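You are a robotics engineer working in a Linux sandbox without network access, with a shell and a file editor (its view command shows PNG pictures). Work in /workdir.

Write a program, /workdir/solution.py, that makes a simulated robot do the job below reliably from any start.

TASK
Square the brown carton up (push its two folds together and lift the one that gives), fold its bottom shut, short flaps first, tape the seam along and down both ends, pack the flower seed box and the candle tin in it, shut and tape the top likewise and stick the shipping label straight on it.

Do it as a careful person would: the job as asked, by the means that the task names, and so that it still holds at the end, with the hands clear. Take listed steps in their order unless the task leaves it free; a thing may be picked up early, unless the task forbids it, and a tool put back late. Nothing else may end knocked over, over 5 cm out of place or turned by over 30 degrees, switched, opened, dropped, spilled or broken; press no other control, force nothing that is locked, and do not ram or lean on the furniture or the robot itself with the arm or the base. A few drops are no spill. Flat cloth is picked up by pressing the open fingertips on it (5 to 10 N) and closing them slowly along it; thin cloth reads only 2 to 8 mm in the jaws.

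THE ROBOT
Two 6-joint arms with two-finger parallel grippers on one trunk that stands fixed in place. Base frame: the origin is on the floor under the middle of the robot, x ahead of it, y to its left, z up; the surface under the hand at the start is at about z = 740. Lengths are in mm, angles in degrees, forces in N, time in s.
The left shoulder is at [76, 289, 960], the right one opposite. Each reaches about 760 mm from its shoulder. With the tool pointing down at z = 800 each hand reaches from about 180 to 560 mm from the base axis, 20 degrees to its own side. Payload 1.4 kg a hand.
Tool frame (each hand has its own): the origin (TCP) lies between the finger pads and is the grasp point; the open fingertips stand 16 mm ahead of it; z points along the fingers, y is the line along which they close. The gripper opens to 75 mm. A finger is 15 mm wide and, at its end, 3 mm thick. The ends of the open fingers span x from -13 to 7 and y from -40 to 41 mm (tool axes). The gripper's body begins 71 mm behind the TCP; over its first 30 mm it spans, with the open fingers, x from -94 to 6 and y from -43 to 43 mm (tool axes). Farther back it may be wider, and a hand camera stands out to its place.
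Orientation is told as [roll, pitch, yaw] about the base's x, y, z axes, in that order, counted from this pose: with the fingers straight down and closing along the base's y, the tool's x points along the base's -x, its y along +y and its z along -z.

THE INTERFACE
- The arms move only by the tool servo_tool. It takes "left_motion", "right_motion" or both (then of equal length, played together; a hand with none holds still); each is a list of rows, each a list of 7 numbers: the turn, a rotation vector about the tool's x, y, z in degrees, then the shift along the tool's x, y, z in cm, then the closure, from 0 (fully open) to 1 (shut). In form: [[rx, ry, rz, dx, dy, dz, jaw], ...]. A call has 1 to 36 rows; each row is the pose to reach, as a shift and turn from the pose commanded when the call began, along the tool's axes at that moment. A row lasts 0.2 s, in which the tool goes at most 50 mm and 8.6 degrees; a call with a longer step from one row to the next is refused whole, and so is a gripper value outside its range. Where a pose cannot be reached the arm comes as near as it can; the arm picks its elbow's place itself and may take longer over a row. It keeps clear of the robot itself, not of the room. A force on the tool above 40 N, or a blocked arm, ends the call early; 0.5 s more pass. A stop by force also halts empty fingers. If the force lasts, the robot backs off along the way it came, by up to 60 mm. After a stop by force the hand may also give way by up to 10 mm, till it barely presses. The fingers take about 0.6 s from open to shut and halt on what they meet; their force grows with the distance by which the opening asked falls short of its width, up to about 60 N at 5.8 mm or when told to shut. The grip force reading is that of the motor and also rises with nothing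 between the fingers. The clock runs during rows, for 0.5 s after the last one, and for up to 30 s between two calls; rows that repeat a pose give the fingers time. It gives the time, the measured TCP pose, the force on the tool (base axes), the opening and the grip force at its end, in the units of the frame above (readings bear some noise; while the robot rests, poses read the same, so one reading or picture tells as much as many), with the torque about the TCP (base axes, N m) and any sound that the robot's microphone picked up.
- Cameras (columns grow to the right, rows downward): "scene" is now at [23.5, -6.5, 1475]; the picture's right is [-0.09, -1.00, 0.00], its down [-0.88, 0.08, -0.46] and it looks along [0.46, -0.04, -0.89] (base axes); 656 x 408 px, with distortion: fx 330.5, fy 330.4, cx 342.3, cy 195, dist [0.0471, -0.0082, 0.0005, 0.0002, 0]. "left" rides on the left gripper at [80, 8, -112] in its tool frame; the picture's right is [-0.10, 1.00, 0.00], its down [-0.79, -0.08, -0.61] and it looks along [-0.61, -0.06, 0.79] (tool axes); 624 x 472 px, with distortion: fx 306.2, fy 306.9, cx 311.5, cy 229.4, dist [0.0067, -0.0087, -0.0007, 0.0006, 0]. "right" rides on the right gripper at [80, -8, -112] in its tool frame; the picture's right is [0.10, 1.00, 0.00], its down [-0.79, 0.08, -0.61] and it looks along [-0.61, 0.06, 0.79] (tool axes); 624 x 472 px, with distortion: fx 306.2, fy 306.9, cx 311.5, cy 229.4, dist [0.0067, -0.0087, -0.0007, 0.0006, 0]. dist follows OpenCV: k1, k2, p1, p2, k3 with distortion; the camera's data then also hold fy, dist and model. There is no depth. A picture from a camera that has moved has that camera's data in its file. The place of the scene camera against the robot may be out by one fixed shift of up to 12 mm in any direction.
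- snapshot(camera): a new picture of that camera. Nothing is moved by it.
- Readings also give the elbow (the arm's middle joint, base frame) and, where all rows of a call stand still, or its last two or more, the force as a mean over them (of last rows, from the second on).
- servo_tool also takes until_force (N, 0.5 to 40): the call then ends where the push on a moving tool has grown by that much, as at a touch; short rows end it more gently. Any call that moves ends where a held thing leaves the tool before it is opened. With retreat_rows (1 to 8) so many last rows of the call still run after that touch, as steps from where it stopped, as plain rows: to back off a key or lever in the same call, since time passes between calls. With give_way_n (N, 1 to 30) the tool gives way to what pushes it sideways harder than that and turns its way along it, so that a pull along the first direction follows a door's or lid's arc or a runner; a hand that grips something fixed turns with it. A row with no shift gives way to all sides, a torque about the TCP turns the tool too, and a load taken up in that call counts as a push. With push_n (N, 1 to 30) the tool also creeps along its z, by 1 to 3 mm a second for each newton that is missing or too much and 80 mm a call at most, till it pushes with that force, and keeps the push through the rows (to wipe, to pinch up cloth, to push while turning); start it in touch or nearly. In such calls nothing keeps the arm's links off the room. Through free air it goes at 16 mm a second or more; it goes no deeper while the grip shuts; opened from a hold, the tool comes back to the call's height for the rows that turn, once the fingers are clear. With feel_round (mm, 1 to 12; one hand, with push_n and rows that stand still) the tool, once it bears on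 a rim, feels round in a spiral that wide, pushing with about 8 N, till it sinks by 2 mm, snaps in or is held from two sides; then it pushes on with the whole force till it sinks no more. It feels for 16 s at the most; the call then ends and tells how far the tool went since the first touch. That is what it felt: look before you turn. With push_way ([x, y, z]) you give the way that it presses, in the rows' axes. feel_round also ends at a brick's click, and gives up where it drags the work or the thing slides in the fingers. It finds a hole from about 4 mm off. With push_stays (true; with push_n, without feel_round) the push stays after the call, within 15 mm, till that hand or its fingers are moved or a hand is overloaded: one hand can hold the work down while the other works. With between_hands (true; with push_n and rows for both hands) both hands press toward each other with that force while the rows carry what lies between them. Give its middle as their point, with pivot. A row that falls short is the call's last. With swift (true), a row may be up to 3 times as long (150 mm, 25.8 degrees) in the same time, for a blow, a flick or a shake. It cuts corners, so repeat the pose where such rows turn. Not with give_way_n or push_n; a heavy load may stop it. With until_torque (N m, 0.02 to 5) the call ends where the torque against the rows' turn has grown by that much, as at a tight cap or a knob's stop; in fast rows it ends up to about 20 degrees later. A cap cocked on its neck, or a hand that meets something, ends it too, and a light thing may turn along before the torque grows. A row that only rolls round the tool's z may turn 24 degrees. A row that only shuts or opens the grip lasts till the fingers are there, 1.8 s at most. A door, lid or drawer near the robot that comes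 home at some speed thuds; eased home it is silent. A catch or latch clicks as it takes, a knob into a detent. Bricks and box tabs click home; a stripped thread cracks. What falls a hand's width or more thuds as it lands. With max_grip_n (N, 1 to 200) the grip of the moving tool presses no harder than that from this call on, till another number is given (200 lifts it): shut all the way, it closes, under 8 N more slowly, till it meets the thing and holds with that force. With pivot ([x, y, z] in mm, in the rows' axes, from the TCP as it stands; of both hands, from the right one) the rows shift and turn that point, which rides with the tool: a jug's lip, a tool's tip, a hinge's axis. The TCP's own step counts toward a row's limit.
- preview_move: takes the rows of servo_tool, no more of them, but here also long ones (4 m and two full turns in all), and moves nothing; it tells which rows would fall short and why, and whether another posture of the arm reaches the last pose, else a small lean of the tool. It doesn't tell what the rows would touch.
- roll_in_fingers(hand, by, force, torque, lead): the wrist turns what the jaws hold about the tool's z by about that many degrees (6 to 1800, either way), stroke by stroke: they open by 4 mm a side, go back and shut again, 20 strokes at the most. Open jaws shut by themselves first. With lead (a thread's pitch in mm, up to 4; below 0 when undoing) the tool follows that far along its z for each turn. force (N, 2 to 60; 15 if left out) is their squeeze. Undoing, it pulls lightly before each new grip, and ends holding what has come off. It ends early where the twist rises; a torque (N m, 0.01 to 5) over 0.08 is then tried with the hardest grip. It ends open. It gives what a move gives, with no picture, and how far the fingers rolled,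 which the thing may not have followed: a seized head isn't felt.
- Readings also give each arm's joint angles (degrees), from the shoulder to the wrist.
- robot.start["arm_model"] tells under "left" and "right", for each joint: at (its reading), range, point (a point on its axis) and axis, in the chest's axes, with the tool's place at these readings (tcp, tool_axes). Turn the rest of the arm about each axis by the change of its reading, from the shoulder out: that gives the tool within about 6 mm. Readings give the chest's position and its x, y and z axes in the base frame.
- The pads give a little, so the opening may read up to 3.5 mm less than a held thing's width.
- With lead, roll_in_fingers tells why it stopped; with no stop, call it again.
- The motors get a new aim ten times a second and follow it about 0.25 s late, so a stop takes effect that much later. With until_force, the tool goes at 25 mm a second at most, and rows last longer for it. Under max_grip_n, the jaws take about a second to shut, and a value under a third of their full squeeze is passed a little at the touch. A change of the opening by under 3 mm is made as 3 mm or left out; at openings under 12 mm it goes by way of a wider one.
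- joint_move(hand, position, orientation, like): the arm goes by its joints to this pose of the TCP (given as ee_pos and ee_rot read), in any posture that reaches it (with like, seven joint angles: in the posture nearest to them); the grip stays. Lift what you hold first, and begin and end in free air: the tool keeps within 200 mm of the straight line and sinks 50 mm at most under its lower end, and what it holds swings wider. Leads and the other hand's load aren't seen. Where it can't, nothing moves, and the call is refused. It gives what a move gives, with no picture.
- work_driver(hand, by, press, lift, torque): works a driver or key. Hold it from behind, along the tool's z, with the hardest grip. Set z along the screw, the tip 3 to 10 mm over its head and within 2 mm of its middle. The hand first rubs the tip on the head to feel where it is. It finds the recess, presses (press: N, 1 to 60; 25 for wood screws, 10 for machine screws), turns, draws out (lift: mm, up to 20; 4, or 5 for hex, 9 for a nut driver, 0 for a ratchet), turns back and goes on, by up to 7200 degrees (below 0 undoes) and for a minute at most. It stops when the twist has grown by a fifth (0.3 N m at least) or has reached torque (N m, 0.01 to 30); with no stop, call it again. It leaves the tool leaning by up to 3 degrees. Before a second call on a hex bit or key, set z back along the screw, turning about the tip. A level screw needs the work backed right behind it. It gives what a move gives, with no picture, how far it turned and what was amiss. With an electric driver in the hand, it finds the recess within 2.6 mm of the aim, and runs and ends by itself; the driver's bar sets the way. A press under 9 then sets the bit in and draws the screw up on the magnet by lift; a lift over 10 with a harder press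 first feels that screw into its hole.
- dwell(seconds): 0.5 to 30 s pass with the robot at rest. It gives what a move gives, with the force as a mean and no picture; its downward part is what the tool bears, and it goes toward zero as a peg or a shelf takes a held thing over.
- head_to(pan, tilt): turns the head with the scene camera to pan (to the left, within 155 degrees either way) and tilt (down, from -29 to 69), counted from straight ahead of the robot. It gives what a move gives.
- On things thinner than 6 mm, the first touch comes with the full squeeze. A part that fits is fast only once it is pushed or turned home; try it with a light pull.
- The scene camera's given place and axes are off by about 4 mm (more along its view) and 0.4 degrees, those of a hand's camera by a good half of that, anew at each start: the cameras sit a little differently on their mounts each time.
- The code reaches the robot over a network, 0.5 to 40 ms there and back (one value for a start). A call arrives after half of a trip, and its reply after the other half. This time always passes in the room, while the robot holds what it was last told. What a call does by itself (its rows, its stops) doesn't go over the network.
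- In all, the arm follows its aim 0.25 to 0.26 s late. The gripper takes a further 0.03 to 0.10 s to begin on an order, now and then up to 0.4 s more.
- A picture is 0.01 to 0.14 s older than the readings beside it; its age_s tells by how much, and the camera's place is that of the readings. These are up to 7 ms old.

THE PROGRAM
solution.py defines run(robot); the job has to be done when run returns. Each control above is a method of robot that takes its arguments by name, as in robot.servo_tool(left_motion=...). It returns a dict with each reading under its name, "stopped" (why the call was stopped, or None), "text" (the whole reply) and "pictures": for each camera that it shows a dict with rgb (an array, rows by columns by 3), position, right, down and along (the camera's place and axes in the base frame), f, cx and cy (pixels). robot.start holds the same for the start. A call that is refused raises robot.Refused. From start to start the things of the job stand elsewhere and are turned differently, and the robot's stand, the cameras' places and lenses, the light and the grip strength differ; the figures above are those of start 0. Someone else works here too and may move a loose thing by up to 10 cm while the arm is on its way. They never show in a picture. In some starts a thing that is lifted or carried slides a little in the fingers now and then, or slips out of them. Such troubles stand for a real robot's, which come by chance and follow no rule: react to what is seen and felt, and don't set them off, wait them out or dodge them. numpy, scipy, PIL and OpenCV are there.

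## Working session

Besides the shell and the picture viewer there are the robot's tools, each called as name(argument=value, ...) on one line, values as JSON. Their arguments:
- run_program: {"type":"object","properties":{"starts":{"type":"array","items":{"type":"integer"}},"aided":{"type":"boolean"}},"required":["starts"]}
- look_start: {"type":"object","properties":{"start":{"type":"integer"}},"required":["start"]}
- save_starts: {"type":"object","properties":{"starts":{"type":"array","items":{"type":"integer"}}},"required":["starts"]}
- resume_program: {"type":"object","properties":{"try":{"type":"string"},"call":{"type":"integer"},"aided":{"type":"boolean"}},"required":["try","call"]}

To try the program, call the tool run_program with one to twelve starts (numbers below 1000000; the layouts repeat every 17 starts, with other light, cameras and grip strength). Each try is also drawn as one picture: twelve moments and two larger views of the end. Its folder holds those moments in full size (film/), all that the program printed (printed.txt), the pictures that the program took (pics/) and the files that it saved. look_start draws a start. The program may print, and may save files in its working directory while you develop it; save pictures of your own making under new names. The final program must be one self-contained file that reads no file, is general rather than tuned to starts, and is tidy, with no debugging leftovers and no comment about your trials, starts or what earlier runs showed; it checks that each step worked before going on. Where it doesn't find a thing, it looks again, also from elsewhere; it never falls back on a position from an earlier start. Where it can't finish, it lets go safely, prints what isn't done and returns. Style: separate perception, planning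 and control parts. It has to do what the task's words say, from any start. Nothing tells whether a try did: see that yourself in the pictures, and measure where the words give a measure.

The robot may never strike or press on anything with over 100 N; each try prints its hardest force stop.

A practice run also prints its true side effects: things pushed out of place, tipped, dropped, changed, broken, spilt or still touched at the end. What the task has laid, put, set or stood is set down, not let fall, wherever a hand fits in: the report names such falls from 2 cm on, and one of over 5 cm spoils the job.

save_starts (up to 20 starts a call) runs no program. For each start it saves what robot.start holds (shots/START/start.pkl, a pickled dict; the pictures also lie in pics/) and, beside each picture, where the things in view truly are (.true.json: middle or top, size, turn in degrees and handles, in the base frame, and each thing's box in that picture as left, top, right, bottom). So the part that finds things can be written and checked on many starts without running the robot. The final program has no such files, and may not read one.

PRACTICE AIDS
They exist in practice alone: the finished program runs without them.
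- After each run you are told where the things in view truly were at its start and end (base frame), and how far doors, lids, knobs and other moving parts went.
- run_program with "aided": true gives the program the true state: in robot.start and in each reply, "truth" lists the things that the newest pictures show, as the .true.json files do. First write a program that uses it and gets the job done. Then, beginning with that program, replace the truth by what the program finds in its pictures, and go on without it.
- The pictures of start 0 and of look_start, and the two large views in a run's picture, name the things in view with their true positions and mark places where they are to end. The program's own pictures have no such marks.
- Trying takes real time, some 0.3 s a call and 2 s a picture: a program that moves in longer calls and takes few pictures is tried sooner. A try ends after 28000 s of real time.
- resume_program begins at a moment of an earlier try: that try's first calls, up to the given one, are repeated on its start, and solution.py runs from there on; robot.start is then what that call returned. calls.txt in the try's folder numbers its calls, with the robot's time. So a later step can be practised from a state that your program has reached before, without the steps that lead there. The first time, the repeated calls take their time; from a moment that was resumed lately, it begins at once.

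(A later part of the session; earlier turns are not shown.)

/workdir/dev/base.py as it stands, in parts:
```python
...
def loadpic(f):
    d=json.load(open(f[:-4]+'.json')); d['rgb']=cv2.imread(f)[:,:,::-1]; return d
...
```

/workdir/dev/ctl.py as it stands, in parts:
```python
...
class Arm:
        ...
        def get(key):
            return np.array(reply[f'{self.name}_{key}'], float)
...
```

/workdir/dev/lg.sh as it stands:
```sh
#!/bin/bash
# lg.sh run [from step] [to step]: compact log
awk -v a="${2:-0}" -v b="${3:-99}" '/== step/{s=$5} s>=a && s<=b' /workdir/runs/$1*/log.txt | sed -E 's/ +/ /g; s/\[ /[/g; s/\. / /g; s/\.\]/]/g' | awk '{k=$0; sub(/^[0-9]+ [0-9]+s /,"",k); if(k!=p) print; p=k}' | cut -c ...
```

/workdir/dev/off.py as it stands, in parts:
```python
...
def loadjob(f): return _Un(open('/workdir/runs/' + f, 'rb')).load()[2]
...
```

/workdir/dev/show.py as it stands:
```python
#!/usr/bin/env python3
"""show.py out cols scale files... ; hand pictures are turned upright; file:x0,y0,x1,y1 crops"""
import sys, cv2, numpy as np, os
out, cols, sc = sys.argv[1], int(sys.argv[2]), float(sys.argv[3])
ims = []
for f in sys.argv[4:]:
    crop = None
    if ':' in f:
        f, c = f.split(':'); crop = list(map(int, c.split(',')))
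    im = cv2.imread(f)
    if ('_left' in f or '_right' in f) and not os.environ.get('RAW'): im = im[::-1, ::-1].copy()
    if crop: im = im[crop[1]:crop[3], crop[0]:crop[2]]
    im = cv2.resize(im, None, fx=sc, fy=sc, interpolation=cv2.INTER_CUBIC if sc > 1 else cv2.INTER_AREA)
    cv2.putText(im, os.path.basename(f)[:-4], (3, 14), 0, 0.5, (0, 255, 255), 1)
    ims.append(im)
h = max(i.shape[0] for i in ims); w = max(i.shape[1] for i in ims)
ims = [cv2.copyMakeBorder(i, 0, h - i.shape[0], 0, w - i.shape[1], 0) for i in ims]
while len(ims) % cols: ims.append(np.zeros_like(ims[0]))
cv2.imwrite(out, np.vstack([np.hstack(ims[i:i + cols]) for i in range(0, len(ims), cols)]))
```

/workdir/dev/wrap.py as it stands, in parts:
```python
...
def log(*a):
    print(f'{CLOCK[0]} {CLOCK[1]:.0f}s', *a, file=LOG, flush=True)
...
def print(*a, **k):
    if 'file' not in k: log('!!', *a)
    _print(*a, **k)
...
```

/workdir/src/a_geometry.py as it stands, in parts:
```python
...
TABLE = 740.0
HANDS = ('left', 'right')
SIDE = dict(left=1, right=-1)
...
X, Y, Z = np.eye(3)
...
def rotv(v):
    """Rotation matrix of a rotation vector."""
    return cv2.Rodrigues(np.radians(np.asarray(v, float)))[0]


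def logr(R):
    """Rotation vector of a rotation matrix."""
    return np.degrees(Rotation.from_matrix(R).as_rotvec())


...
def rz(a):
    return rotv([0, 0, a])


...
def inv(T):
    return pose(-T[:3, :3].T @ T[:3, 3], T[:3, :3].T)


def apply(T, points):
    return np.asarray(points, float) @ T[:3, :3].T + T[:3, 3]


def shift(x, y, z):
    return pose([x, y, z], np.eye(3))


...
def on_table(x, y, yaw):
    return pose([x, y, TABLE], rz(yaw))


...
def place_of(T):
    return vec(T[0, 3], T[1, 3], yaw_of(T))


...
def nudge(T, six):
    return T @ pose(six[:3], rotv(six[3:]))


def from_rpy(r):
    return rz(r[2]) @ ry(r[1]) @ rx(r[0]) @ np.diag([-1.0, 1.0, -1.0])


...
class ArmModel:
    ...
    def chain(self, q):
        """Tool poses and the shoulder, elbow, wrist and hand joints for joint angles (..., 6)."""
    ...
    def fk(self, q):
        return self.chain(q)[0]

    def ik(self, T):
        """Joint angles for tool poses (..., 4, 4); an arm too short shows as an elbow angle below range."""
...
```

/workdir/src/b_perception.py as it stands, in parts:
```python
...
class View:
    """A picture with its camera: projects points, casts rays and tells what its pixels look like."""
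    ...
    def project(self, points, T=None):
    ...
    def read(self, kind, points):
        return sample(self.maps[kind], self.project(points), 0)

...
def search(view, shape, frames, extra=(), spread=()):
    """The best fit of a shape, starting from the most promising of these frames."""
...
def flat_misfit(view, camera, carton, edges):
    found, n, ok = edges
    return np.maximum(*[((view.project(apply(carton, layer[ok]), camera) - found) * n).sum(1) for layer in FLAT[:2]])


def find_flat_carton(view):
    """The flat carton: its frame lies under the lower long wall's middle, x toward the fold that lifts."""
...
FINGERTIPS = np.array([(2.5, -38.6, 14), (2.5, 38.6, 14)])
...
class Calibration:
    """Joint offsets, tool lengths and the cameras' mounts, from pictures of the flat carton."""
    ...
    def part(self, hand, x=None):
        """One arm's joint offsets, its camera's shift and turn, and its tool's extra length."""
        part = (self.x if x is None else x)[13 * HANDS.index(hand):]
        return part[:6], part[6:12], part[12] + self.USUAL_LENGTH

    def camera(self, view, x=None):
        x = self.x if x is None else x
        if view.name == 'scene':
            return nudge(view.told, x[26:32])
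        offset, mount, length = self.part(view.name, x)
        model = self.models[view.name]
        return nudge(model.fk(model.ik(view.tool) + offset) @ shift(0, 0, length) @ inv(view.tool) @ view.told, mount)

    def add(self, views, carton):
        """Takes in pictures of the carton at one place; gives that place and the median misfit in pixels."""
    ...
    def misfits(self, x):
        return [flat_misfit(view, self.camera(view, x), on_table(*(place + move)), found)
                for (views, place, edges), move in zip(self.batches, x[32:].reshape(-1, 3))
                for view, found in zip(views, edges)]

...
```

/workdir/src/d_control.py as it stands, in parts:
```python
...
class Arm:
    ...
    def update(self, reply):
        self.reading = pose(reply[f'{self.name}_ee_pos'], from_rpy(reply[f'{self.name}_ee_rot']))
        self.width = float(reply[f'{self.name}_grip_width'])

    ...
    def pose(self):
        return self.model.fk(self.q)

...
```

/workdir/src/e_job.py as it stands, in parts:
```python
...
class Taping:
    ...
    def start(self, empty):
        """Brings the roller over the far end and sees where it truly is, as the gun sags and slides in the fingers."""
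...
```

View /workdir/tmp/o.png

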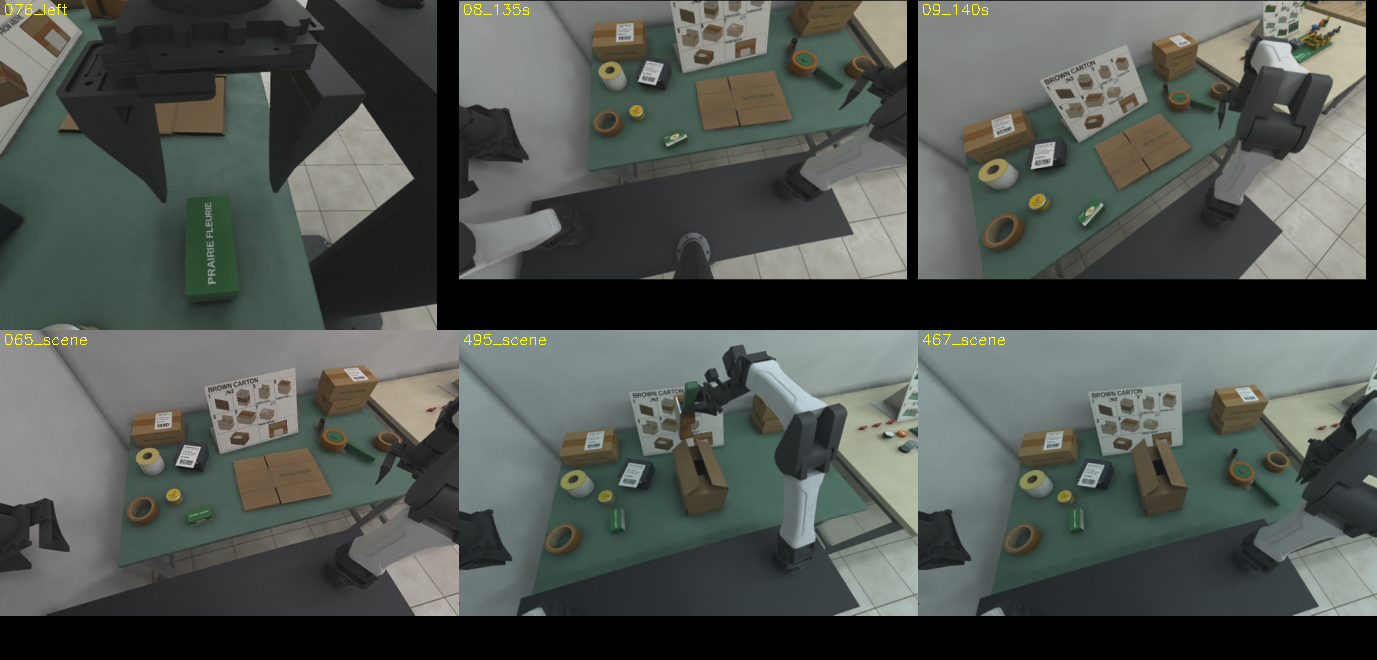

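```bash
cd /workdir; cat runs/069_start19/pics/012_left.json | tr -d ' \n' | cut -c1-700; echo; ls runs/069_start19/pics | head -8; dev/lg.sh 069_start19 0 1; python3 - <<'E'
import pickle,numpy as np
np.set_printoptions(precision=2,suppress=True)
for s in (0,2,6):
    d=pickle.load(open(f'/workdir/shots/{s}/start.pkl','rb'))
    print(s,d['chest position'],d['chest axes'],d['pictures']['scene']['position'],d['arm_model']['left']['point'][0],d['arm_model']['left']['axis'][0])
E
```

```text
{"position":[372.7,18.9,965.0],"right":[0.948,0.308,-0.0802],"down":[0.1382,-0.1716,0.9754],"along":[0.2866,-0.9358,-0.2052],"f":306.2,"cx":311.5,"cy":229.4,"fy":306.9,"dist":[0.0067,-0.0087,-0.0007,0.0006,0],"model":"radial","age_s":0.034}

000_left.json
000_left.png
000_right.json
000_right.png
000_scene.json
000_scene.png
007_scene.json
007_scene.png
0 0s == step 0 look over the table
6 7s pic w=2 c[465, -229, 742] y-93 t0
6 7s find carton [465.7 -228.9 -92.4] [] q0.81
6 7s == step 1 calibrate
6 7s find carton [465.7 -228.9 -92.4] [] q0.81
51 72s pic w=2 c[465, -229, 742] y-93 t0
51 72s find carton [465.7 -228.9 -92.5] [] q0.80
51 72s add [446 -237.8 -94 ] 0.47 L [2.3 -1 3.1 -2.5 1.9 1.8] [0.8 2.6 -1.6] -1.7 R [-1.8 0.2 1.8 3.3 0.1 2.5] [2 4.1 4.4] -1.6
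0 [0.1, 0.0, 960.1] [[1.0, 0.0, 0.0], [0.0, 1.0, 0.0], [0.0, 0.0, 1.0]] [  23.5   -6.5 1475. ] [60.0, 300.0, -40.9] [0.0, 0.0, -1.0]
2 [0.0, 0.0, 960.0] [[1.0, 0.0, 0.0], [0.0, 1.0, 0.0], [0.0, 0.0, 1.0]] [  30.7   -6.8 1481.8] [60.0, 300.0, -40.9] [0.0, 0.0, -1.0]
6 [0.0, -0.0, 960.1] [[1.0, 0.0, 0.0], [0.0, 1.0, 0.0], [0.0, 0.0, 1.0]] [  20.   -18.6 1473.9] [60.0, 300.0, -40.9] [0.0, 0.0, -1.0]
```

```bash
cd /workdir; cat >> dev/off.py <<'E'
def calviews(run):
    """batches of (views, true flat carton frame) of a run"""
    import re
    job = loadjob(run + '/state0.pkl'); d = f'/workdir/runs/{run}/pics/'
    mount = {h: inv(job.rig.arm[h].reading) @ View(loadpic(d + f'000_{h}.png'), h).told for h in HANDS}
    fs = sorted(glob.glob(d + '*.png'), key=lambda f: int(os.path.basename(f).split('_')[0]))[3:]
    kinds = ''.join(os.path.basename(f).split('_')[1][0] for f in fs); out = []
    truths = []
    for l in open(f'/workdir/runs/{run}/log.txt'):
        m = re.search(r'c\[(-?\d+), (-?\d+), \d+\] y(-?\d+)', l)
        if m: last = [float(x) for x in m.groups()]
        if ' add ' in l: truths.append(last)
    for m, t in zip(re.finditer('l{3,}r{3,}s', kinds), truths):
        vs = []
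        for f in fs[m.start():m.end()]:
            n = os.path.basename(f)[:-4].split('_')[1]; v = View(loadpic(f), n)
            if n != 'scene': v.tool = v.told @ inv(mount[n])
            vs.append(v)
        out.append((vs[-1:] + vs[:-1], on_table(*t)))
    return job, out
E
cat > tmp/cal1.py <<'E'
exec(open('dev/off.py').read())
D={}
for run in ('069_start17','069_start19','069_start21','069_start23','063_start0','063_start15'):
    job,bs=calviews(run); c=Calibration({h:a.told for h,a in job.rig.arm.items()})
    for vs,t in bs:
        k,m=c.add(vs,find_flat_carton(vs[0]).frame)
        print(run,place_of(k)-place_of(t),round(m,2),c.x[26:],[round(float(np.median(np.abs(r))),1) for r in c.misfits(np.r_[c.x,np.zeros(3*len(c.batches))])[-len(vs):]])
    for b in c.batches:
        for v in b[0]: v.rgb=v.smooth=v.warm=v.hidden=None; [v.__dict__.pop(k,None) for k in ('maps','tones')]
    D[run]=(c,[t for _,t in bs])
pickle.dump(D,open('tmp/cal.pkl','wb'))
E
python3 tmp/cal1.py
```

```text
069_start17 [-0.  -6.8 -1.5] 0.38 [  6.5   6.7 -16.3  -0.2   0.4   0.2] [0.6, 0.2, 0.2, 0.3, 0.5, 0.4, 0.7, 0.5, 0.3, 0.6, 0.2]
069_start17 [ 1.  -2.8 -1.1] 0.43 [  5.5   6.5 -20.1  -0.2   0.4   0.4] [0.4, 0.5, 0.2, 0.5, 0.3, 0.7, 0.4, 0.8, 0.7, 0.3, 0.2]
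069_start19 [-19.   -8.5  -1. ] 0.47 [ 7.8  9.1 -4.5 -0.3  0.4  0.4] [0.5, 0.5, 0.8, 0.2, 0.3, 0.6, 0.3, 0.8, 0.4, 0.3, 0.5]
069_start21 [-0.2  1.7 -0.6] 0.32 [ 3.4  6.7  2.9 -0.3  0.1 -0. ] [0.2, 0.2, 0.3, 0.3, 0.3, 0.2, 0.5, 1.1, 0.3, 0.3, 0.8]
069_start21 [-0.8  2.  -0.2] 0.29 [ 3.4  7.1  2.8 -0.3  0.1 -0. ] [0.2, 0.2, 0.2, 0.8, 0.3, 0.7, 0.3, 0.5, 0.9, 0.3, 0.4]
069_start23 [ 9.1 -3.4 -1.2] 0.41 [ 1.2  0.1 -0.1 -0.   0.1  0.1] [0.2, 0.6, 0.2, 0.1, 0.4, 0.4, 0.4, 0.7, 0.8, 0.5, 0.2]
069_start23 [ 9.6 -4.6 -1. ] 0.34 [ 1.8 -0.6  0.8 -0.   0.1  0.2] [0.2, 0.4, 0.3, 0.3, 0.4, 0.4, 0.3, 0.6, 0.5, 0.3, 0.2]
063_start0 [-2.2 -3.1 -0.8] 0.37 [ 1.3  9.9 -0.2 -0.4  0.1  0.2] [0.3, 0.1, 0.4, 0.6, 0.4, 0.4, 0.6, 0.4, 0.4, 0.8, 0.6]
063_start0 [ 0.2 -1.6 -1.1] 0.33 [ 0.2  9.   0.3 -0.3  0.1  0.4] [0.3, 0.3, 0.4, 1.9, 0.6, 0.3, 0.2, 0.9, 0.3, 0.2, 0.2]
063_start15 [6.5 4.7 0.2] 0.26 [-4.1  0.9 13.7 -0.1 -0.1  0. ] [0.2, 0.3, 0.4, 0.1, 0.2, 0.5, 0.2, 0.5, 0.3, 0.2, 0.3]
063_start15 [ 3.7  3.6 -0.2] 0.5 [-3.5  1.5 13.7 -0.2 -0.1 -0.1] [0.2, 0.4, 0.4, 0.5, 1.2, 0.3, 0.8, 0.5, 0.8, 0.5, 1.0]
```

```bash
cd /workdir; sed -n 60,73p runs/069_start19/calls.txt | tr '\n' ';'; cat > solution.py <<'E'
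def run(robot):
    for c in ('left', 'scene'):
        r = robot.snapshot(camera=c)
    print([(t['name'], t['centre'], t['yaw']) for t in r['truth'] if 'seed' in t['name']], r['left_ee_pos'], r['left_ee_rot'], r['left_grip_width'])
E
```

```text
60 99.8 s servo_tool;61 99.8 s preview_move;62 100.5 s servo_tool;63 100.6 s snapshot;64 100.7 s preview_move;65 102.0 s servo_tool;66 102.0 s preview_move;67 102.8 s servo_tool;68 102.8 s preview_move;69 103.9 s servo_tool;70 103.9 s preview_move;71 110.5 s servo_tool;72 110.5 s preview_move;73 111.8 s servo_tool;
```

resume_program(try="069_start19", call=67, aided=true)

```text
start 19: the program crashed; ended at 103 s after 2 calls; force stops 0; side effects: none; picture: runs/070_start19/film.png
truly, at the start (base frame, mm): brown carton middle [465.0, -229.0, 742.0], turned -93.0 degrees; flower seed box middle [363.0, 52.0, 760.0], turned -86.0 degrees; brown carton inside top [421.0, -227.0, 818.0], turned -93.0 degrees; candle tin middle [465.0, 140.0, 761.0], turned -118.0 degrees; shipping label middle [617.0, 58.0, 815.0], turned -114.0 degrees; brown carton left bottom flap middle [382.0, -190.0, 748.0], turned to 0.0 degrees (shut 90.0, open 0.0); brown carton front bottom flap middle [377.0, -225.0, 742.0], turned to 0.0 degrees (shut 90.0, open 0.0); brown carton left wall middle [467.0, -194.0, 748.0], turned to 2.0 degrees (shut 90.0, open 0.0); brown carton back bottom flap middle [370.0, -375.0, 751.0], turned to 0.0 degrees (shut 90.0, open 0.0); spare tape roll middle [435.0, 255.0, 764.0], turned -90.0 degrees; brown carton back wall middle [459.0, -379.0, 751.0], turned to 178.0 degrees (shut 90.0, open 0.0); brown carton left top flap middle [552.0, -198.0, 748.0], turned to 0.0 degrees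 (shut 90.0, open 0.0); brown carton front top flap middle [554.0, -233.0, 742.0], turned to 0.0 degrees (shut 90.0, open 0.0); brown carton back top flap middle [548.0, -383.0, 751.0], turned to 0.0 degrees (shut 90.0, open 0.0); label feeder middle [641.0, 48.0, 777.0], turned -114.0 degrees
truly, at the end (base frame, mm): brown carton middle [465.0, -229.0, 742.0], turned -93.0 degrees; flower seed box middle [307.0, 2.0, 760.0], turned -86.0 degrees; brown carton inside top [421.0, -227.0, 818.0], turned -93.0 degrees; candle tin middle [465.0, 140.0, 761.0], turned -118.0 degrees; shipping label middle [617.0, 58.0, 815.0], turned -114.0 degrees; spare tape roll middle [435.0, 255.0, 764.0], turned -90.0 degrees; brown carton left bottom flap middle [382.0, -190.0, 748.0], turned to 0.0 degrees (shut 90.0, open 0.0); brown carton left wall middle [467.0, -194.0, 748.0], turned to 2.0 degrees (shut 90.0, open 0.0); brown carton front bottom flap middle [377.0, -225.0, 742.0], turned to 0.0 degrees (shut 90.0, open 0.0); label feeder middle [641.0, 48.0, 777.0], turned -114.0 degrees; brown carton left top flap middle [552.0, -198.0, 748.0], turned to 0.0 degrees (shut 90.0, open 0.0); brown carton back bottom flap middle [370.0, -375.0, 751.0], turned to 0.0 degrees (shut 90.0, open 0.0); brown carton front top flap middle [554.0, -233.0, 742.0], turned to 0.0 degrees (shut 90.0, open 0.0); spare printer roll middle [655.0, 225.0, 780.0], turned -90.0 degrees; brown carton back wall middle [459.0, -379.0, 751.0], turned to 178.0 degrees (shut 90.0, open 0.0); brown carton back top flap middle [548.0, -383.0, 751.0], turned to 0.0 degrees (shut 90.0, open 0.0)
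truly, parts that move: brown carton left bottom flap turns from 90 (shut) to 0 (open) degrees: 0 at the start, 0 to 0 on the way, 0 at the end; brown carton front bottom flap turns from 90 (shut) to 0 (open) degrees: 0 at the start, 0 to 0 on the way, 0 at the end; brown carton left wall turns from 90 (shut) to 0 (open) degrees: 2 at the start, 2 to 2 on the way, 2 at the end; brown carton back bottom flap turns from 90 (shut) to 0 (open) degrees: 0 at the start, 0 to 0 on the way, 0 at the end; brown carton back wall turns from 90 (shut) to 0 (open) degrees: 178 at the start, 178 to 178 on the way, 178 at the end; brown carton left top flap turns from 90 (shut) to 0 (open) degrees: 0 at the start, 0 to 0 on the way, 0 at the end; brown carton front top flap turns from 90 (shut) to 0 (open) degrees: 0 at the start, 0 to 0 on the way, 0 at the end; brown carton back top flap turns from 90 (shut) to 0 (open) degrees: 0 at the start, 0 to 0 on the way, 0 at the end
Traceback (most recent call last):
  File "solution.py", line 4, in run
    print([(t['name'], t['centre'], t['yaw']) for t in r['truth'] if 'seed' in t['name']], r['left_ee_pos'], r['left_ee_rot'], r['left_grip_width'])
                                                                                           ~^^^^^^^^^^^^^^^
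KeyError: 'left_ee_pos'
```

```bash
cd /workdir
cat > tmp/wall.py <<'E'
exec(open('dev/off.py').read())
for st in range(17):
    d=pickle.load(open(f'shots/{st}/start.pkl','rb')); v=View(d['pictures']['scene'],'scene')
    xs,ys=np.arange(150,950,5.),np.arange(100,700,4.)
    g=np.stack(np.broadcast_arrays(xs[:,None],ys[None],TABLE),-1)
    b=ndimage.binary_opening(v.read('table',g)>0.2,np.ones((3,3)))
    e=np.array([ys[np.nonzero(r)[0].max()] if r.any() else np.nan for r in b])
    print(st,[None if np.isnan(e[i]) else int(e[i]) for i in range(10,150,20)])
E
python3 tmp/wall.py; python3 dev/show.py tmp/o.png 2 3.2 runs/069_start23/pics/451_scene.png:380,60,560,230 runs/069_start23/pics/417_scene.png:380,60,560,230
```

```text
0 [None, 472, 384, 488, 488, None, None]
1 [None, None, 340, 284, None, None, None]
2 [None, 352, 352, 352, 320, None, None]
3 [None, 388, 336, 388, 388, 388, 388]
4 [None, 440, 380, 440, 428, 296, None]
5 [None, None, 352, 352, None, None, None]
6 [None, 384, 336, 384, 384, 384, 388]
7 [None, 388, 388, 388, 388, 168, None]
8 [None, 432, 432, 432, 432, 288, None]
9 [None, None, 340, 292, 240, None, None]
10 [436, 436, 436, 432, 436, 432, 160]
11 [None, 384, 384, 384, 384, 384, 384]
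12 [None, 448, 396, 448, 448, 448, 448]
13 [None, 336, 336, 312, 148, None, None]
14 [None, None, 336, 200, None, None, 336]
15 [None, 496, 360, 496, 496, 204, 220]
16 [332, 332, 332, 332, None, None, None]
```

View /workdir/tmp/o.png

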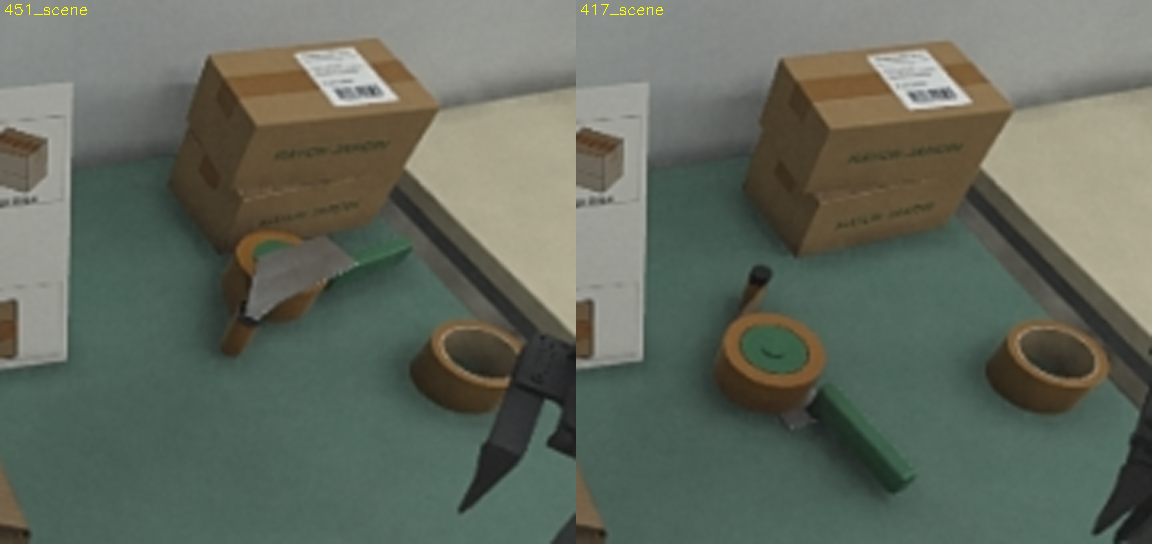

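```bash
cd /workdir
cat > tmp/cal2.py <<'E'
exec(open('dev/off.py').read())
D=pickle.load(open('tmp/cal.pkl','rb'))
def grav(m,q):
    T,j=m.chain(q+np.vstack([np.zeros(6),0.01*np.eye(6)]))
    z=1.3*(j[:,0,2]+j[:,1,2])/2+1.0*(j[:,1,2]+j[:,2,2])/2+0.4*j[:,3,2]+0.9*(T[:,2,3]-40*T[:,2,0]-110*T[:,2,2])
    return -(z[1:]-z[0])*100*9.81/1000/math.radians(1)
for c,ts in D.values():
    for b in c.batches:
        for v in b[0][1:]: m=c.models[v.name]; v.q=m.ik(v.tool); v.tau=grav(m,v.q); v.mount=inv(v.tool)@v.told
def cam(c,v,x,g):
    if v.name=='scene': return nudge(v.told,x[26:32])
    o,mt,l=c.part(v.name,x); m=c.models[v.name]
    k=np.r_[0,g[0],g[1],g[2],g[2],g[2]]
    return nudge(shift(0,0,g[3])@m.fk(v.q+o+k*v.tau)@shift(0,0,l)@v.mount,mt)
def res(c,places,x,g):
    r=np.concatenate([flat_misfit(v,cam(c,v,x,g),on_table(*p)@pose((g[4],g[5],0),rz(g[6])),e) for (vs,_,es),p in zip(c.batches,places) for v,e in zip(vs,es)])
    tips=[(v.project(apply(v.tool,FINGERTIPS),nudge(v.told,c.part(h,x)[1]))-px).ravel()/0.8 for h,(v,px) in c.tips.items()]
    return np.concatenate([np.sign(r)*np.sqrt(np.log1p(r**2))/3,*tips,x/c.SPREAD])
def fit(c,ts,g,fixed,nb=9):
    p0=np.array([place_of(t) for t in ts])
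    def f(y):
        mv=y[32:].reshape(-1,3)
        return np.r_[res(c,p0+mv*([0.4,0.4,0.3] if fixed else [30,30,5]),y[:32]*c.SPREAD,g),y[32:]]
    s=least_squares(f,np.r_[c.x/c.SPREAD,np.zeros(3*len(ts))],max_nfev=12)
    return s
if __name__=='__main__':
  print(D['069_start19'][0].batches[0][0][1].tau)
  for g in ([0]*7,[0.1,0,0,0,0,0,0],[0,0.1,0,0,0,0,0],[0,0,0.6,0,0,0,0]):
    out=[]
    for run,(c,ts) in D.items():
        a=fit(c,ts,g,True); b=fit(c,ts,g,False); C=np.linalg.inv(b.jac.T@b.jac)
        out.append(f'{2*a.cost:.0f}/{2*b.cost:.0f} {(b.x[-3:]*[30,30,5]).round(1)}')
    print(g[:3],*out,'sd',np.sqrt(np.diag(C))[-3:]*[30,30,5],flush=True)
E
time python3 tmp/cal2.py
```

```text
[-0.  10.   5.2  0.8  0.1 -0. ]
[0, 0, 0] 130/112 [ 1.  -2.8 -1.1] 125/68 [-18.6  -9.6  -1.2] 109/101 [-0.4  2.2 -0.2] 126/83 [ 9.6 -4.5 -1.1] 117/108 [ 0.2 -1.7 -1.1] 127/103 [ 3.8  3.4 -0.2] sd [1.1 1.4 0.3]
[0.1, 0, 0] 133/110 [-4.  -2.1 -0.8] 131/86 [-20.3  -6.9  -0.8] 159/134 [-5.6  3.4 -0.4] 110/81 [ 7.5 -1.5 -1. ] 131/107 [-4.9 -1.1 -0.8] 123/106 [-0.8  5.   0. ] sd [1.  1.4 0.3]
[0, 0.1, 0] 129/113 [ 1.3 -2.4 -1. ] 116/65 [-18.5  -9.   -1.2] 102/94 [ 0.3  2.6 -0.2] 125/83 [ 9.4 -4.4 -1.1] 117/108 [ 0.5 -1.3 -1.1] 128/101 [ 4.1  3.5 -0.3] sd [1.  1.4 0.3]
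[0, 0, 0.6] 153/141 [ 2.7 -3.5 -0.9] 120/67 [-17.5  -9.1  -1.1] 113/106 [ 1.5  2.1 -0.1] 130/100 [ 7.7 -5.6 -1.1] 140/132 [ 1.5 -2.7 -1. ] 142/112 [ 5.   2.8 -0.4] sd [1.  1.5 0.3]
real	2m9.665s
user	3m2.880s
sys	0m0.217s
```

```bash
cd /workdir; cat > tmp/cal3.py <<'E'
exec(open('dev/off.py').read())
D=pickle.load(open('tmp/cal.pkl','rb'))
def six(A,B): d=inv(A)@B; return np.r_[d[:3,3],logr(d[:3,:3])]
R={}
for run,(c,ts) in D.items():
    rows=[]
    for bi,(vs,p,es) in enumerate(c.batches):
        K=on_table(*p)
        for v,e in zip(vs,es):
            C=c.camera(v)
            s=least_squares(lambda y:np.r_[flat_misfit(v,nudge(C,y),K,e),y/[30,30,30,6,6,6]],np.zeros(6),loss='cauchy',f_scale=0.7)
            rel=inv(K)@nudge(C,s.x); cov=np.linalg.inv(s.jac.T@s.jac)
            rows.append((bi,v.name,v.tool,v.told,rel,cov,len(e[0]),np.median(np.abs(s.fun))))
    R[run]=(c,ts,rows)
pickle.dump(R,open('tmp/cal3.pkl','wb'))
for r in R['069_start19'][2]: print(r[1],r[6],round(r[7],2),np.sqrt(np.diag(r[5])).round(2), R['069_start19'][0].models[r[1]].ik(r[2]).round() if r[1]!='scene' else '')
E
python3 tmp/cal3.py
cat > tmp/cal4.py <<'E'
exec(open('dev/off.py').read())
R=pickle.load(open('tmp/cal3.pkl','rb'))
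def six(A,B): d=inv(A)@B; return np.r_[d[:3,3],logr(d[:3,:3])]
def fit(run,sq,infl,fixed,nb=9,spread=None,scene=1.0):
    c,ts,rows=R[run]; ts=ts[:nb]; rows=[r for r in rows if r[0]<nb]; S=c.SPREAD if spread is None else spread
    W=[]
    for bi,n,tool,told,rel,cov,_,_ in rows:
        C=cov*infl**2*(scene**2 if n=='scene' else 1)
        if n!='scene':
            m=c.models[n]; q=m.ik(tool); mount=inv(tool)@told
            J=np.array([six(m.fk(q)@mount,m.fk(q+d)@mount) for d in 0.1*np.eye(6)])*10
            C=C+J.T@np.diag(np.broadcast_to(sq,6)**2)@J
        W.append(np.linalg.cholesky(np.linalg.inv(C)).T)
    p0=np.array([place_of(t) for t in ts]); sc=np.array([0.4,0.4,0.4] if fixed else [40,40,6])
    class V: pass
    vs=[]
    for r in rows: v=V(); v.name,v.tool,v.told=r[1:4]; vs.append(v)
    def f(y):
        x=y[:32]*S; P=[on_table(*p) for p in p0+y[32:].reshape(-1,3)*sc]
        tips=[(v.project(apply(v.tool,FINGERTIPS),nudge(v.told,c.part(h,x)[1]))-px).ravel()/0.8 for h,(v,px) in c.tips.items()]
        return np.concatenate([w@six(P[r[0]]@r[4],c.camera(v,x)) for w,r,v in zip(W,rows,vs)]+tips+[y])
    s=least_squares(f,np.r_[c.x/S,np.zeros(3*len(ts))],max_nfev=6)
    H=s.jac.T@s.jac; ev=2*s.cost+np.linalg.slogdet(H)[1]-2*sum(np.log(np.diag(w)).sum() for w in W)
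    return s,ev,s.x[-3:]*sc,np.sqrt(np.diag(np.linalg.inv(H))[-3:])*sc
if __name__=='__main__':
  for sq,infl in ((0.01,1),(0.01,3),(0.1,1),(0.1,2),(0.2,1),(0.2,2),(0.4,1)):
    a=[fit(r,sq,infl,True) for r in R]; b=[fit(r,sq,infl,False) for r in R]
    print(sq,infl,'ev',round(sum(x[1] for x in a)),round(sum(x[1] for x in b)),*[x[2].round() for x in b],'sd',b[1][3],flush=True)
E
time python3 tmp/cal4.py
```

```text
scene 112 0.16 [9.4 9.  4.7 0.6 0.6 0.3] 
left 91 0.18 [1.5 1.9 0.5 0.2 0.1 0.2] [ 44.  38.  70.  36.  69. -14.]
left 65 0.08 [2.4 1.4 0.7 0.2 0.3 0.2] [52. 49. 60. 34. 86. 62.]
left 88 0.21 [2.2 2.2 0.5 0.2 0.3 0.1] [54. 30. 93. 13. 86.  6.]
left 67 0.11 [2.3 3.4 4.5 0.4 0.2 0.3] [ 64.  42.  74.  25. 102. -35.]
left 60 0.12 [7.1 2.5 2.2 0.3 0.8 0.2] [ 66.  38.  81.  23. 109.  95.]
right 78 0.13 [1.8 2.  1.  0.2 0.2 0.1] [-44.  18. 105.  64.  47. -73.]
right 55 0.17 [10.8  9.7 12.8  1.1  1.4  0.5] [ -5. -30. 152.  20.  83. -72.]
right 87 0.25 [3.4 2.7 1.  0.3 0.4 0.2] [  2. -12. 114.  56.  93.  53.]
right 64 0.11 [3.9 2.3 1.2 0.3 0.5 0.4] [  3.  26.  84.  68.  89. -97.]
right 62 0.13 [3.4 6.  2.5 0.7 0.4 0.2] [ 48. -12. 136.  45. 133.  -3.]
0.01 1 ev 4201 2621 [ 1. -2. -1.] [-19. -12.  -2.] [-1.  3. -0.] [10. -6. -2.] [-0. -1. -1.] [ 3.  3. -0.] sd [0.4 1.5 0.2]
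0.01 3 ev 1958 1608 [ 1. -3. -2.] [-18. -14.  -2.] [-0.  2. -0.] [11. -6. -2.] [ 1. -3. -2.] [ 4.  3. -1.] sd [0.9 2.8 0.4]
0.1 1 ev 1452 1381 [-1.  2. -1.] [-14.  -9.  -1.] [ 1.  2. -0.] [ 9. -4. -2.] [-1.  3. -1.] [ 3.  2. -0.] sd [1.3 2.3 0.3]
0.1 2 ev 1435 1415 [ 0.  0. -1.] [-15. -11.  -1.] [ 1.  2. -0.] [10. -4. -2.] [-0.  1. -1.] [ 4.  2. -0.] sd [1.5 3.  0.4]
0.2 1 ev 1390 1394 [-0.  4. -1.] [-12.  -7.  -1.] [ 1.  3. -0.] [10. -4. -1.] [-1.  5. -1.] [ 3.  3. -0.] sd [1.7 2.6 0.3]
0.2 2 ev 1475 1528 [ 0.  2. -1.] [-13.  -8.  -1.] [ 1.  3. -0.] [10. -4. -1.] [ 0.  2. -1.] [ 4.  2. -0.] sd [1.9 3.4 0.4]
0.4 1 ev 1557 1601 [-0.  5. -0.] [-12.  -5.  -1.] [1. 4. 0.] [11. -3. -1.] [-1.  6. -1.] [ 3.  4. -0.] sd [2.1 3.  0.4]
real	1m56.833s
user	1m55.998s
sys	0m0.051s
```

```bash
cd /workdir; cat > tmp/cal5.py <<'E'
exec(open('dev/off.py').read())
R=pickle.load(open('tmp/cal3.pkl','rb'))
def six(A,B): d=inv(A)@B; return np.r_[d[:3,3],logr(d[:3,:3])]
def grav(m,q):
    T,j=m.chain(q+np.vstack([np.zeros(6),0.01*np.eye(6)]))
    z=1.3*(j[:,0,2]+j[:,1,2])/2+1.0*(j[:,1,2]+j[:,2,2])/2+0.4*j[:,3,2]+0.9*(T[:,2,3]-40*T[:,2,0]-110*T[:,2,2])
    return -(z[1:]-z[0])*100*9.81/1000/math.radians(1)
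G=dict(off=12,mt=6,mr=6,len=2,ss=3,sr=3,bs=6,bt=4,link=6,flex=12,gain=12,scale=1,z=1,K=6)
idx={}; n=0
for k,v in G.items(): idx[k]=slice(n,n+v); n+=v
L={}
for run,(c,ts,rows) in R.items():
    p0=np.array([place_of(t) for t in ts])
    pre=[(None,)*3 if r[1]=='scene' else (lambda m:(m.ik(r[2]),grav(m,m.ik(r[2])),inv(r[2])@r[3]))(c.models[r[1]]) for r in rows]
    def f(x):
        g={k:x[s] for k,s in idx.items()}; out=[]
        for (bi,nm,tool,told,rel,cov,_,_),(q,tau,mount) in zip(rows,pre):
            meas=shift(0,0,g['z'][0])@on_table(*(p0[bi]+g['K'][3*bi:3*bi+3]))@pose(rel[:3,3]*(1+g['scale'][0]/100),rel[:3,:3])
            if nm=='scene': C=nudge(told,np.r_[g['ss'],g['sr']])
            else:
                h=HANDS.index(nm); p=lambda k:np.split(g[k],2)[h]; m=copy.copy(c.models[nm]); m.upper+=p('link')[0]; m.fore+=p('link')[1]; m.link+=p('link')[2]
                B=shift(*m.foot)@pose(p('bs'),rotv([*p('bt'),0]))@shift(*-m.foot)
                C=nudge(B@m.fk(q+p('off')+p('flex')*tau*[0,.1,.2,1,1,1]+p('gain')*(q-m.HOME)/100)@shift(0,0,p('len')[0]-3.5)@mount,np.r_[p('mt'),p('mr')])
            out.append(six(meas,C))
        for h,(v,px) in c.tips.items():
            i=HANDS.index(h); out.append((v.project(apply(v.tool,FINGERTIPS),nudge(v.told,np.r_[g['mt'][3*i:3*i+3],g['mr'][3*i:3*i+3]]))-px).ravel()/0.8)
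        return np.concatenate(out)
    x0=np.zeros(n); x0[idx['off']]=np.r_[c.x[:6],c.x[13:19]]
    r0=f(x0); J=np.array([(f(x0+0.05*d)-r0)/0.05 for d in np.eye(n)]).T
    Jq=[]
    for r,(q,tau,mount) in zip(rows,pre):
        Jq.append(np.zeros((6,6)) if q is None else np.array([six(c.models[r[1]].fk(q)@mount,c.models[r[1]].fk(q+d)@mount) for d in 0.1*np.eye(6)])*10)
    L[run]=(r0-J@x0,J,[r[5] for r in rows],Jq,len(ts))
pickle.dump((L,idx,n),open('tmp/cal5.pkl','wb'))
E
python3 tmp/cal5.py
cat > tmp/cal6.py <<'E'
import pickle,numpy as np
from scipy.linalg import block_diag
np.set_printoptions(precision=1,suppress=True,linewidth=200)
L,idx,n=pickle.load(open('tmp/cal5.pkl','rb'))
BASE=dict(off=2.5,mt=[2,2,4]*2,mr=.25,len=2,ss=[8,8,10],sr=.4,K=.4,sq=.15,infl=1)
def ev(**k):
    p={**BASE,**k}; s=np.zeros(n)
    for a in idx: s[idx[a]]=p.get(a,0)
    tot=[];X=[]
    for r,J,covs,Jq,nb in L.values():
        N=block_diag(*[c*p['infl']**2+j.T@np.diag(np.broadcast_to(p['sq'],6)**2)@j for c,j in zip(covs,Jq)]); N=block_diag(N,np.eye(len(r)-len(N)))
        C=N+(J*s**2)@J.T; a=np.linalg.solve(C,r); tot.append(r@a+np.linalg.slogdet(C)[1]); X.append(-s**2*(J.T@a))
    return np.array(tot),np.array(X)
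if __name__=='__main__':
  b=ev()[0]
  for k,vs in dict(bs=(2,5),bt=(.3,1),link=(1,3),flex=(.3,1),gain=(.5,1.5),scale=(.5,1.5),z=(2,5),mr=(.5,1),infl=(.5,.7),sq=(.1,.2),K=(3,10)).items():
    print(k,*[f'{v}: {(ev(**{k:v})[0]-b).round().astype(int)}' for v in vs])
E
python3 tmp/cal6.py
```

```text
bs 2: [-27 -48 -11 -39 -43 -37] 5: [-33 -73 -15 -63 -60 -50]
bt 0.3: [ -4  -2   0 -10  -7   2] 1: [ -1   1   6 -13  -4   8]
link 1: [ -3 -10  -4  -8  -7 -10] 3: [  0 -24  -4 -21  -8 -19]
flex 0.3: [ -2 -12  -7  -3  -3   1] 1: [  2 -34  -5  -7  -3   7]
gain 0.5: [  0 -24   6 -14  -8  -3] 1.5: [ 15 -34  19 -12   4   9]
scale 0.5: [-24   0 -10 -76 -39 -17] 1.5: [ -31    2  -12 -102  -49  -21]
z 2: [ -1   0 -12  -5  -7 -21] 5: [  0   0 -19  -9 -10 -33]
mr 0.5: [ 5  3 -1  5  3  6] 1: [12 10  4 12  9 13]
infl 0.5: [ 60  26  23 127  89  60] 0.7: [18  8  3 46 30 17]
sq 0.1: [ 2 46 -8  8 11  7] 0.2: [  6 -17  12  -1  -2   5]
K 3: [ -7 -44   9 -47  -5  -4] 10: [  5 -52  21 -49   7   6]
```

```bash
cd /workdir; cat > tmp/cal7.py <<'E'
exec(open('tmp/cal6.py').read().split("if __name__")[0])
BASE.update(bs=6,scale=1.0)
b,X=ev()
for run,x in zip(L,X): print(run,'bs',x[idx['bs']],'scale',x[idx['scale']],'mt',x[idx['mt']],'len',x[idx['len']],'ss',x[idx['ss']])
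for k,vs in dict(bs=(4,9),bt=(.3,1),link=(1,3),flex=(.3,1),gain=(.5,),scale=(0,.5),z=(2,5),infl=(.5,.7),sq=(.07,.1),K=(3,10)).items():
    print(k,*[f'{v}: {(ev(**{k:v})[0]-b).round().astype(int)}' for v in vs])
E
python3 tmp/cal7.py
```

```text
069_start17 bs [-3.  -0.1 -3.9  6.8 -6.  -2.3] scale [-1.9] mt [-1.1  1.5  3.7  1.5  3.4  5.1] len [2.4 3.8] ss [ 6.2  9.2 -7.9]
069_start19 bs [-4.4 -2.  -2.2 18.9  0.7 -3.7] scale [-1.6] mt [ 0.8  2.4 -1.6  1.6  3.4  5.4] len [-0.3  3.2] ss [ 1.5 -1.2 17.9]
069_start21 bs [ 0.3 -2.7 -7.5  2.  -3.2 -8. ] scale [-1.2] mt [1.8 2.1 5.7 1.5 1.8 0.6] len [1.6 2.1] ss [ 5.8  6.4 14.1]
069_start23 bs [-15.2  -3.1  -1.9  -0.5  -1.9  -5.9] scale [-2.7] mt [-1.2  3.2 -0.6  1.3  1.4  0. ] len [0.7 2.4] ss [ 3.7  7.1 17.7]
063_start0 bs [-1.3 -0.  -9.8  6.1 -7.6 -3.8] scale [-2.] mt [ 1.9  0.6 -3.7 -0.6  1.7  5.1] len [1.6 3.7] ss [ 0.9 11.1 16.8]
063_start15 bs [-3.5  0.1 -7.3 -0.6 -6.6 -7.2] scale [-0.6] mt [0.5 2.6 0.5 1.4 2.1 3.5] len [0.7 0.2] ss [-2.3  1.1 18.9]
bs 4: [-1  9  0  4  2  1] 9: [ 3 -3  2 -1  1  2]
bt 0.3: [-3  1  0 -8 -4 -3] 1: [ 2  6  5 -7 -1  1]
link 1: [ 0 -1 -2  0  1  1] 3: [ 2  0 -2 -1  3  2]
flex 0.3: [ 0  1  0 -3  1  1] 1: [ 7  4  4 -2  7  7]
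gain 0.5: [ 7  5  6 -7  7  7]
scale 0: [29 13  8 51 36  1] 0.5: [ 7  4  2 15  8  0]
z 2: [ 0  0 -1  0 -1 -1] 5: [ 0  0 -3 -1 -3 -3]
infl 0.5: [21  5  3 43 24 19] 0.7: [ 0 -1 -6  8  1 -1]
sq 0.07: [-19 -10 -27 -19 -15  -6] 0.1: [-14  -6 -18 -13 -13 -10]
K 3: [13  2 12  8 12 10] 10: [24  5 23 19 24 22]
```

```bash
cd /workdir; cat > tmp/cal8.py <<'E'
exec(open('dev/off.py').read())
exec(open('tmp/cal6.py').read().split("if __name__")[0])
BASE.update(bs=8,scale=1.0,sq=.07,infl=.8)
b,X=ev()
for run,x in zip(L,X):
    job=loadjob(run+'/state0.pkl')
    for i,h in enumerate(HANDS):
        m=job.rig.arm[h].told; p=lambda k:np.split(x[idx[k]],2)[i]
        err=lambda T:(m.fk(m.ik(T)+p('off'))@shift(0,0,p('len')[0]-3.5))[:3,3]+p('bs')-T[:3,3]
        Ts=[job.rig.arm[h].reading]+[pose((a,b*SIDE[h],800),from_rpy((0,0,0))) for a,b in ((400,300),(400,0),(300,150))]
        print(run[4:],h[0],'off',p('off'),'bs',p('bs').round(),'err',*[err(T).round() for T in Ts])
E
python3 tmp/cal8.py | sed -E 's/ +/ /g; s/\. / /g; s/\.\]/]/g'
```

```text
start17 l off [-1.1 0.4 0.6 -1.1 -2 -1.7] bs [-4 1 -2] err [-2 0 -7] [-5 3 -8] [-2 4 -8] [-5 2 -7]
start17 r off [-0.6 0 0.9 0.9 -2.2 4.7] bs [ 7 -6 -1] err [-1 -3 -4] [-3 1 -4] [-1 -6 -4] [-3 -4 -4]
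start19 l off [-0 0.3 0.5 -1 1.5 1 ] bs [-3 -3 -4] err [ 1 -2 -6] [-3 0 -5] [ 0 -1 -6] [-1 0 -5]
start19 r off [-0.2 -0 1.2 4 0.1 2.7] bs [21 -0 -3] err [ 2 -8 -5] [-3 1 -3] [ 4 -13 -5] [ -0 -10 -3]
start21 l off [-1.2 0.8 -1.4 2.2 -1.6 -6.7] bs [ 0 -4 -10] err [-1 4 -5] [-2 4 -7] [ 1 7 -7] [ 0 3 -6]
start21 r off [-0.3 -0.4 -0.5 1 -1.3 1 ] bs [ 2 -3 -8] err [-1 -1 -4] [ 2 -0 -4] [ 0 -2 -2] [ 1 -0 -4]
start23 l off [-1.1 1.1 -0 -3.2 0.3 0.4] bs [-19 -4 -0] err [-3 -6 -8] [-8 3 -8] [ -4 -3 -10] [-6 -4 -7]
start23 r off [ 0.5 -0.6 0.8 -1.7 0 -0.1] bs [-1 -1 -2] err [ 1 2 -6] [ 2 2 -5] [-0 4 -4] [ 0 2 -5]
start0 l off [-0.9 -0.2 0.1 -0 -2.1 -1.5] bs [ -2 0 -10] err [-2 1 -7] [-1 1 -8] [-0 2 -7] [-2 -0 -8]
start0 r off [-0.4 0.2 0.1 1.5 -2.1 4.8] bs [ 6 -8 -3] err [-2 -3 -4] [-2 -0 -4] [-2 -6 -4] [-3 -4 -3]
start15 l off [-1.2 0.3 -0.7 1.1 -1.7 -1.9] bs [-4 -0 -8] err [-5 2 -3] [-4 3 -5] [-2 5 -4] [-3 2 -4]
start15 r off [-1 -0.1 -0.1 -0.3 -3.6 1.3] bs [-1 -7 -6] err [-2 -1 -1] [ 2 -2 -3] [ 1 -3 -1] [-0 -0 -2]
```

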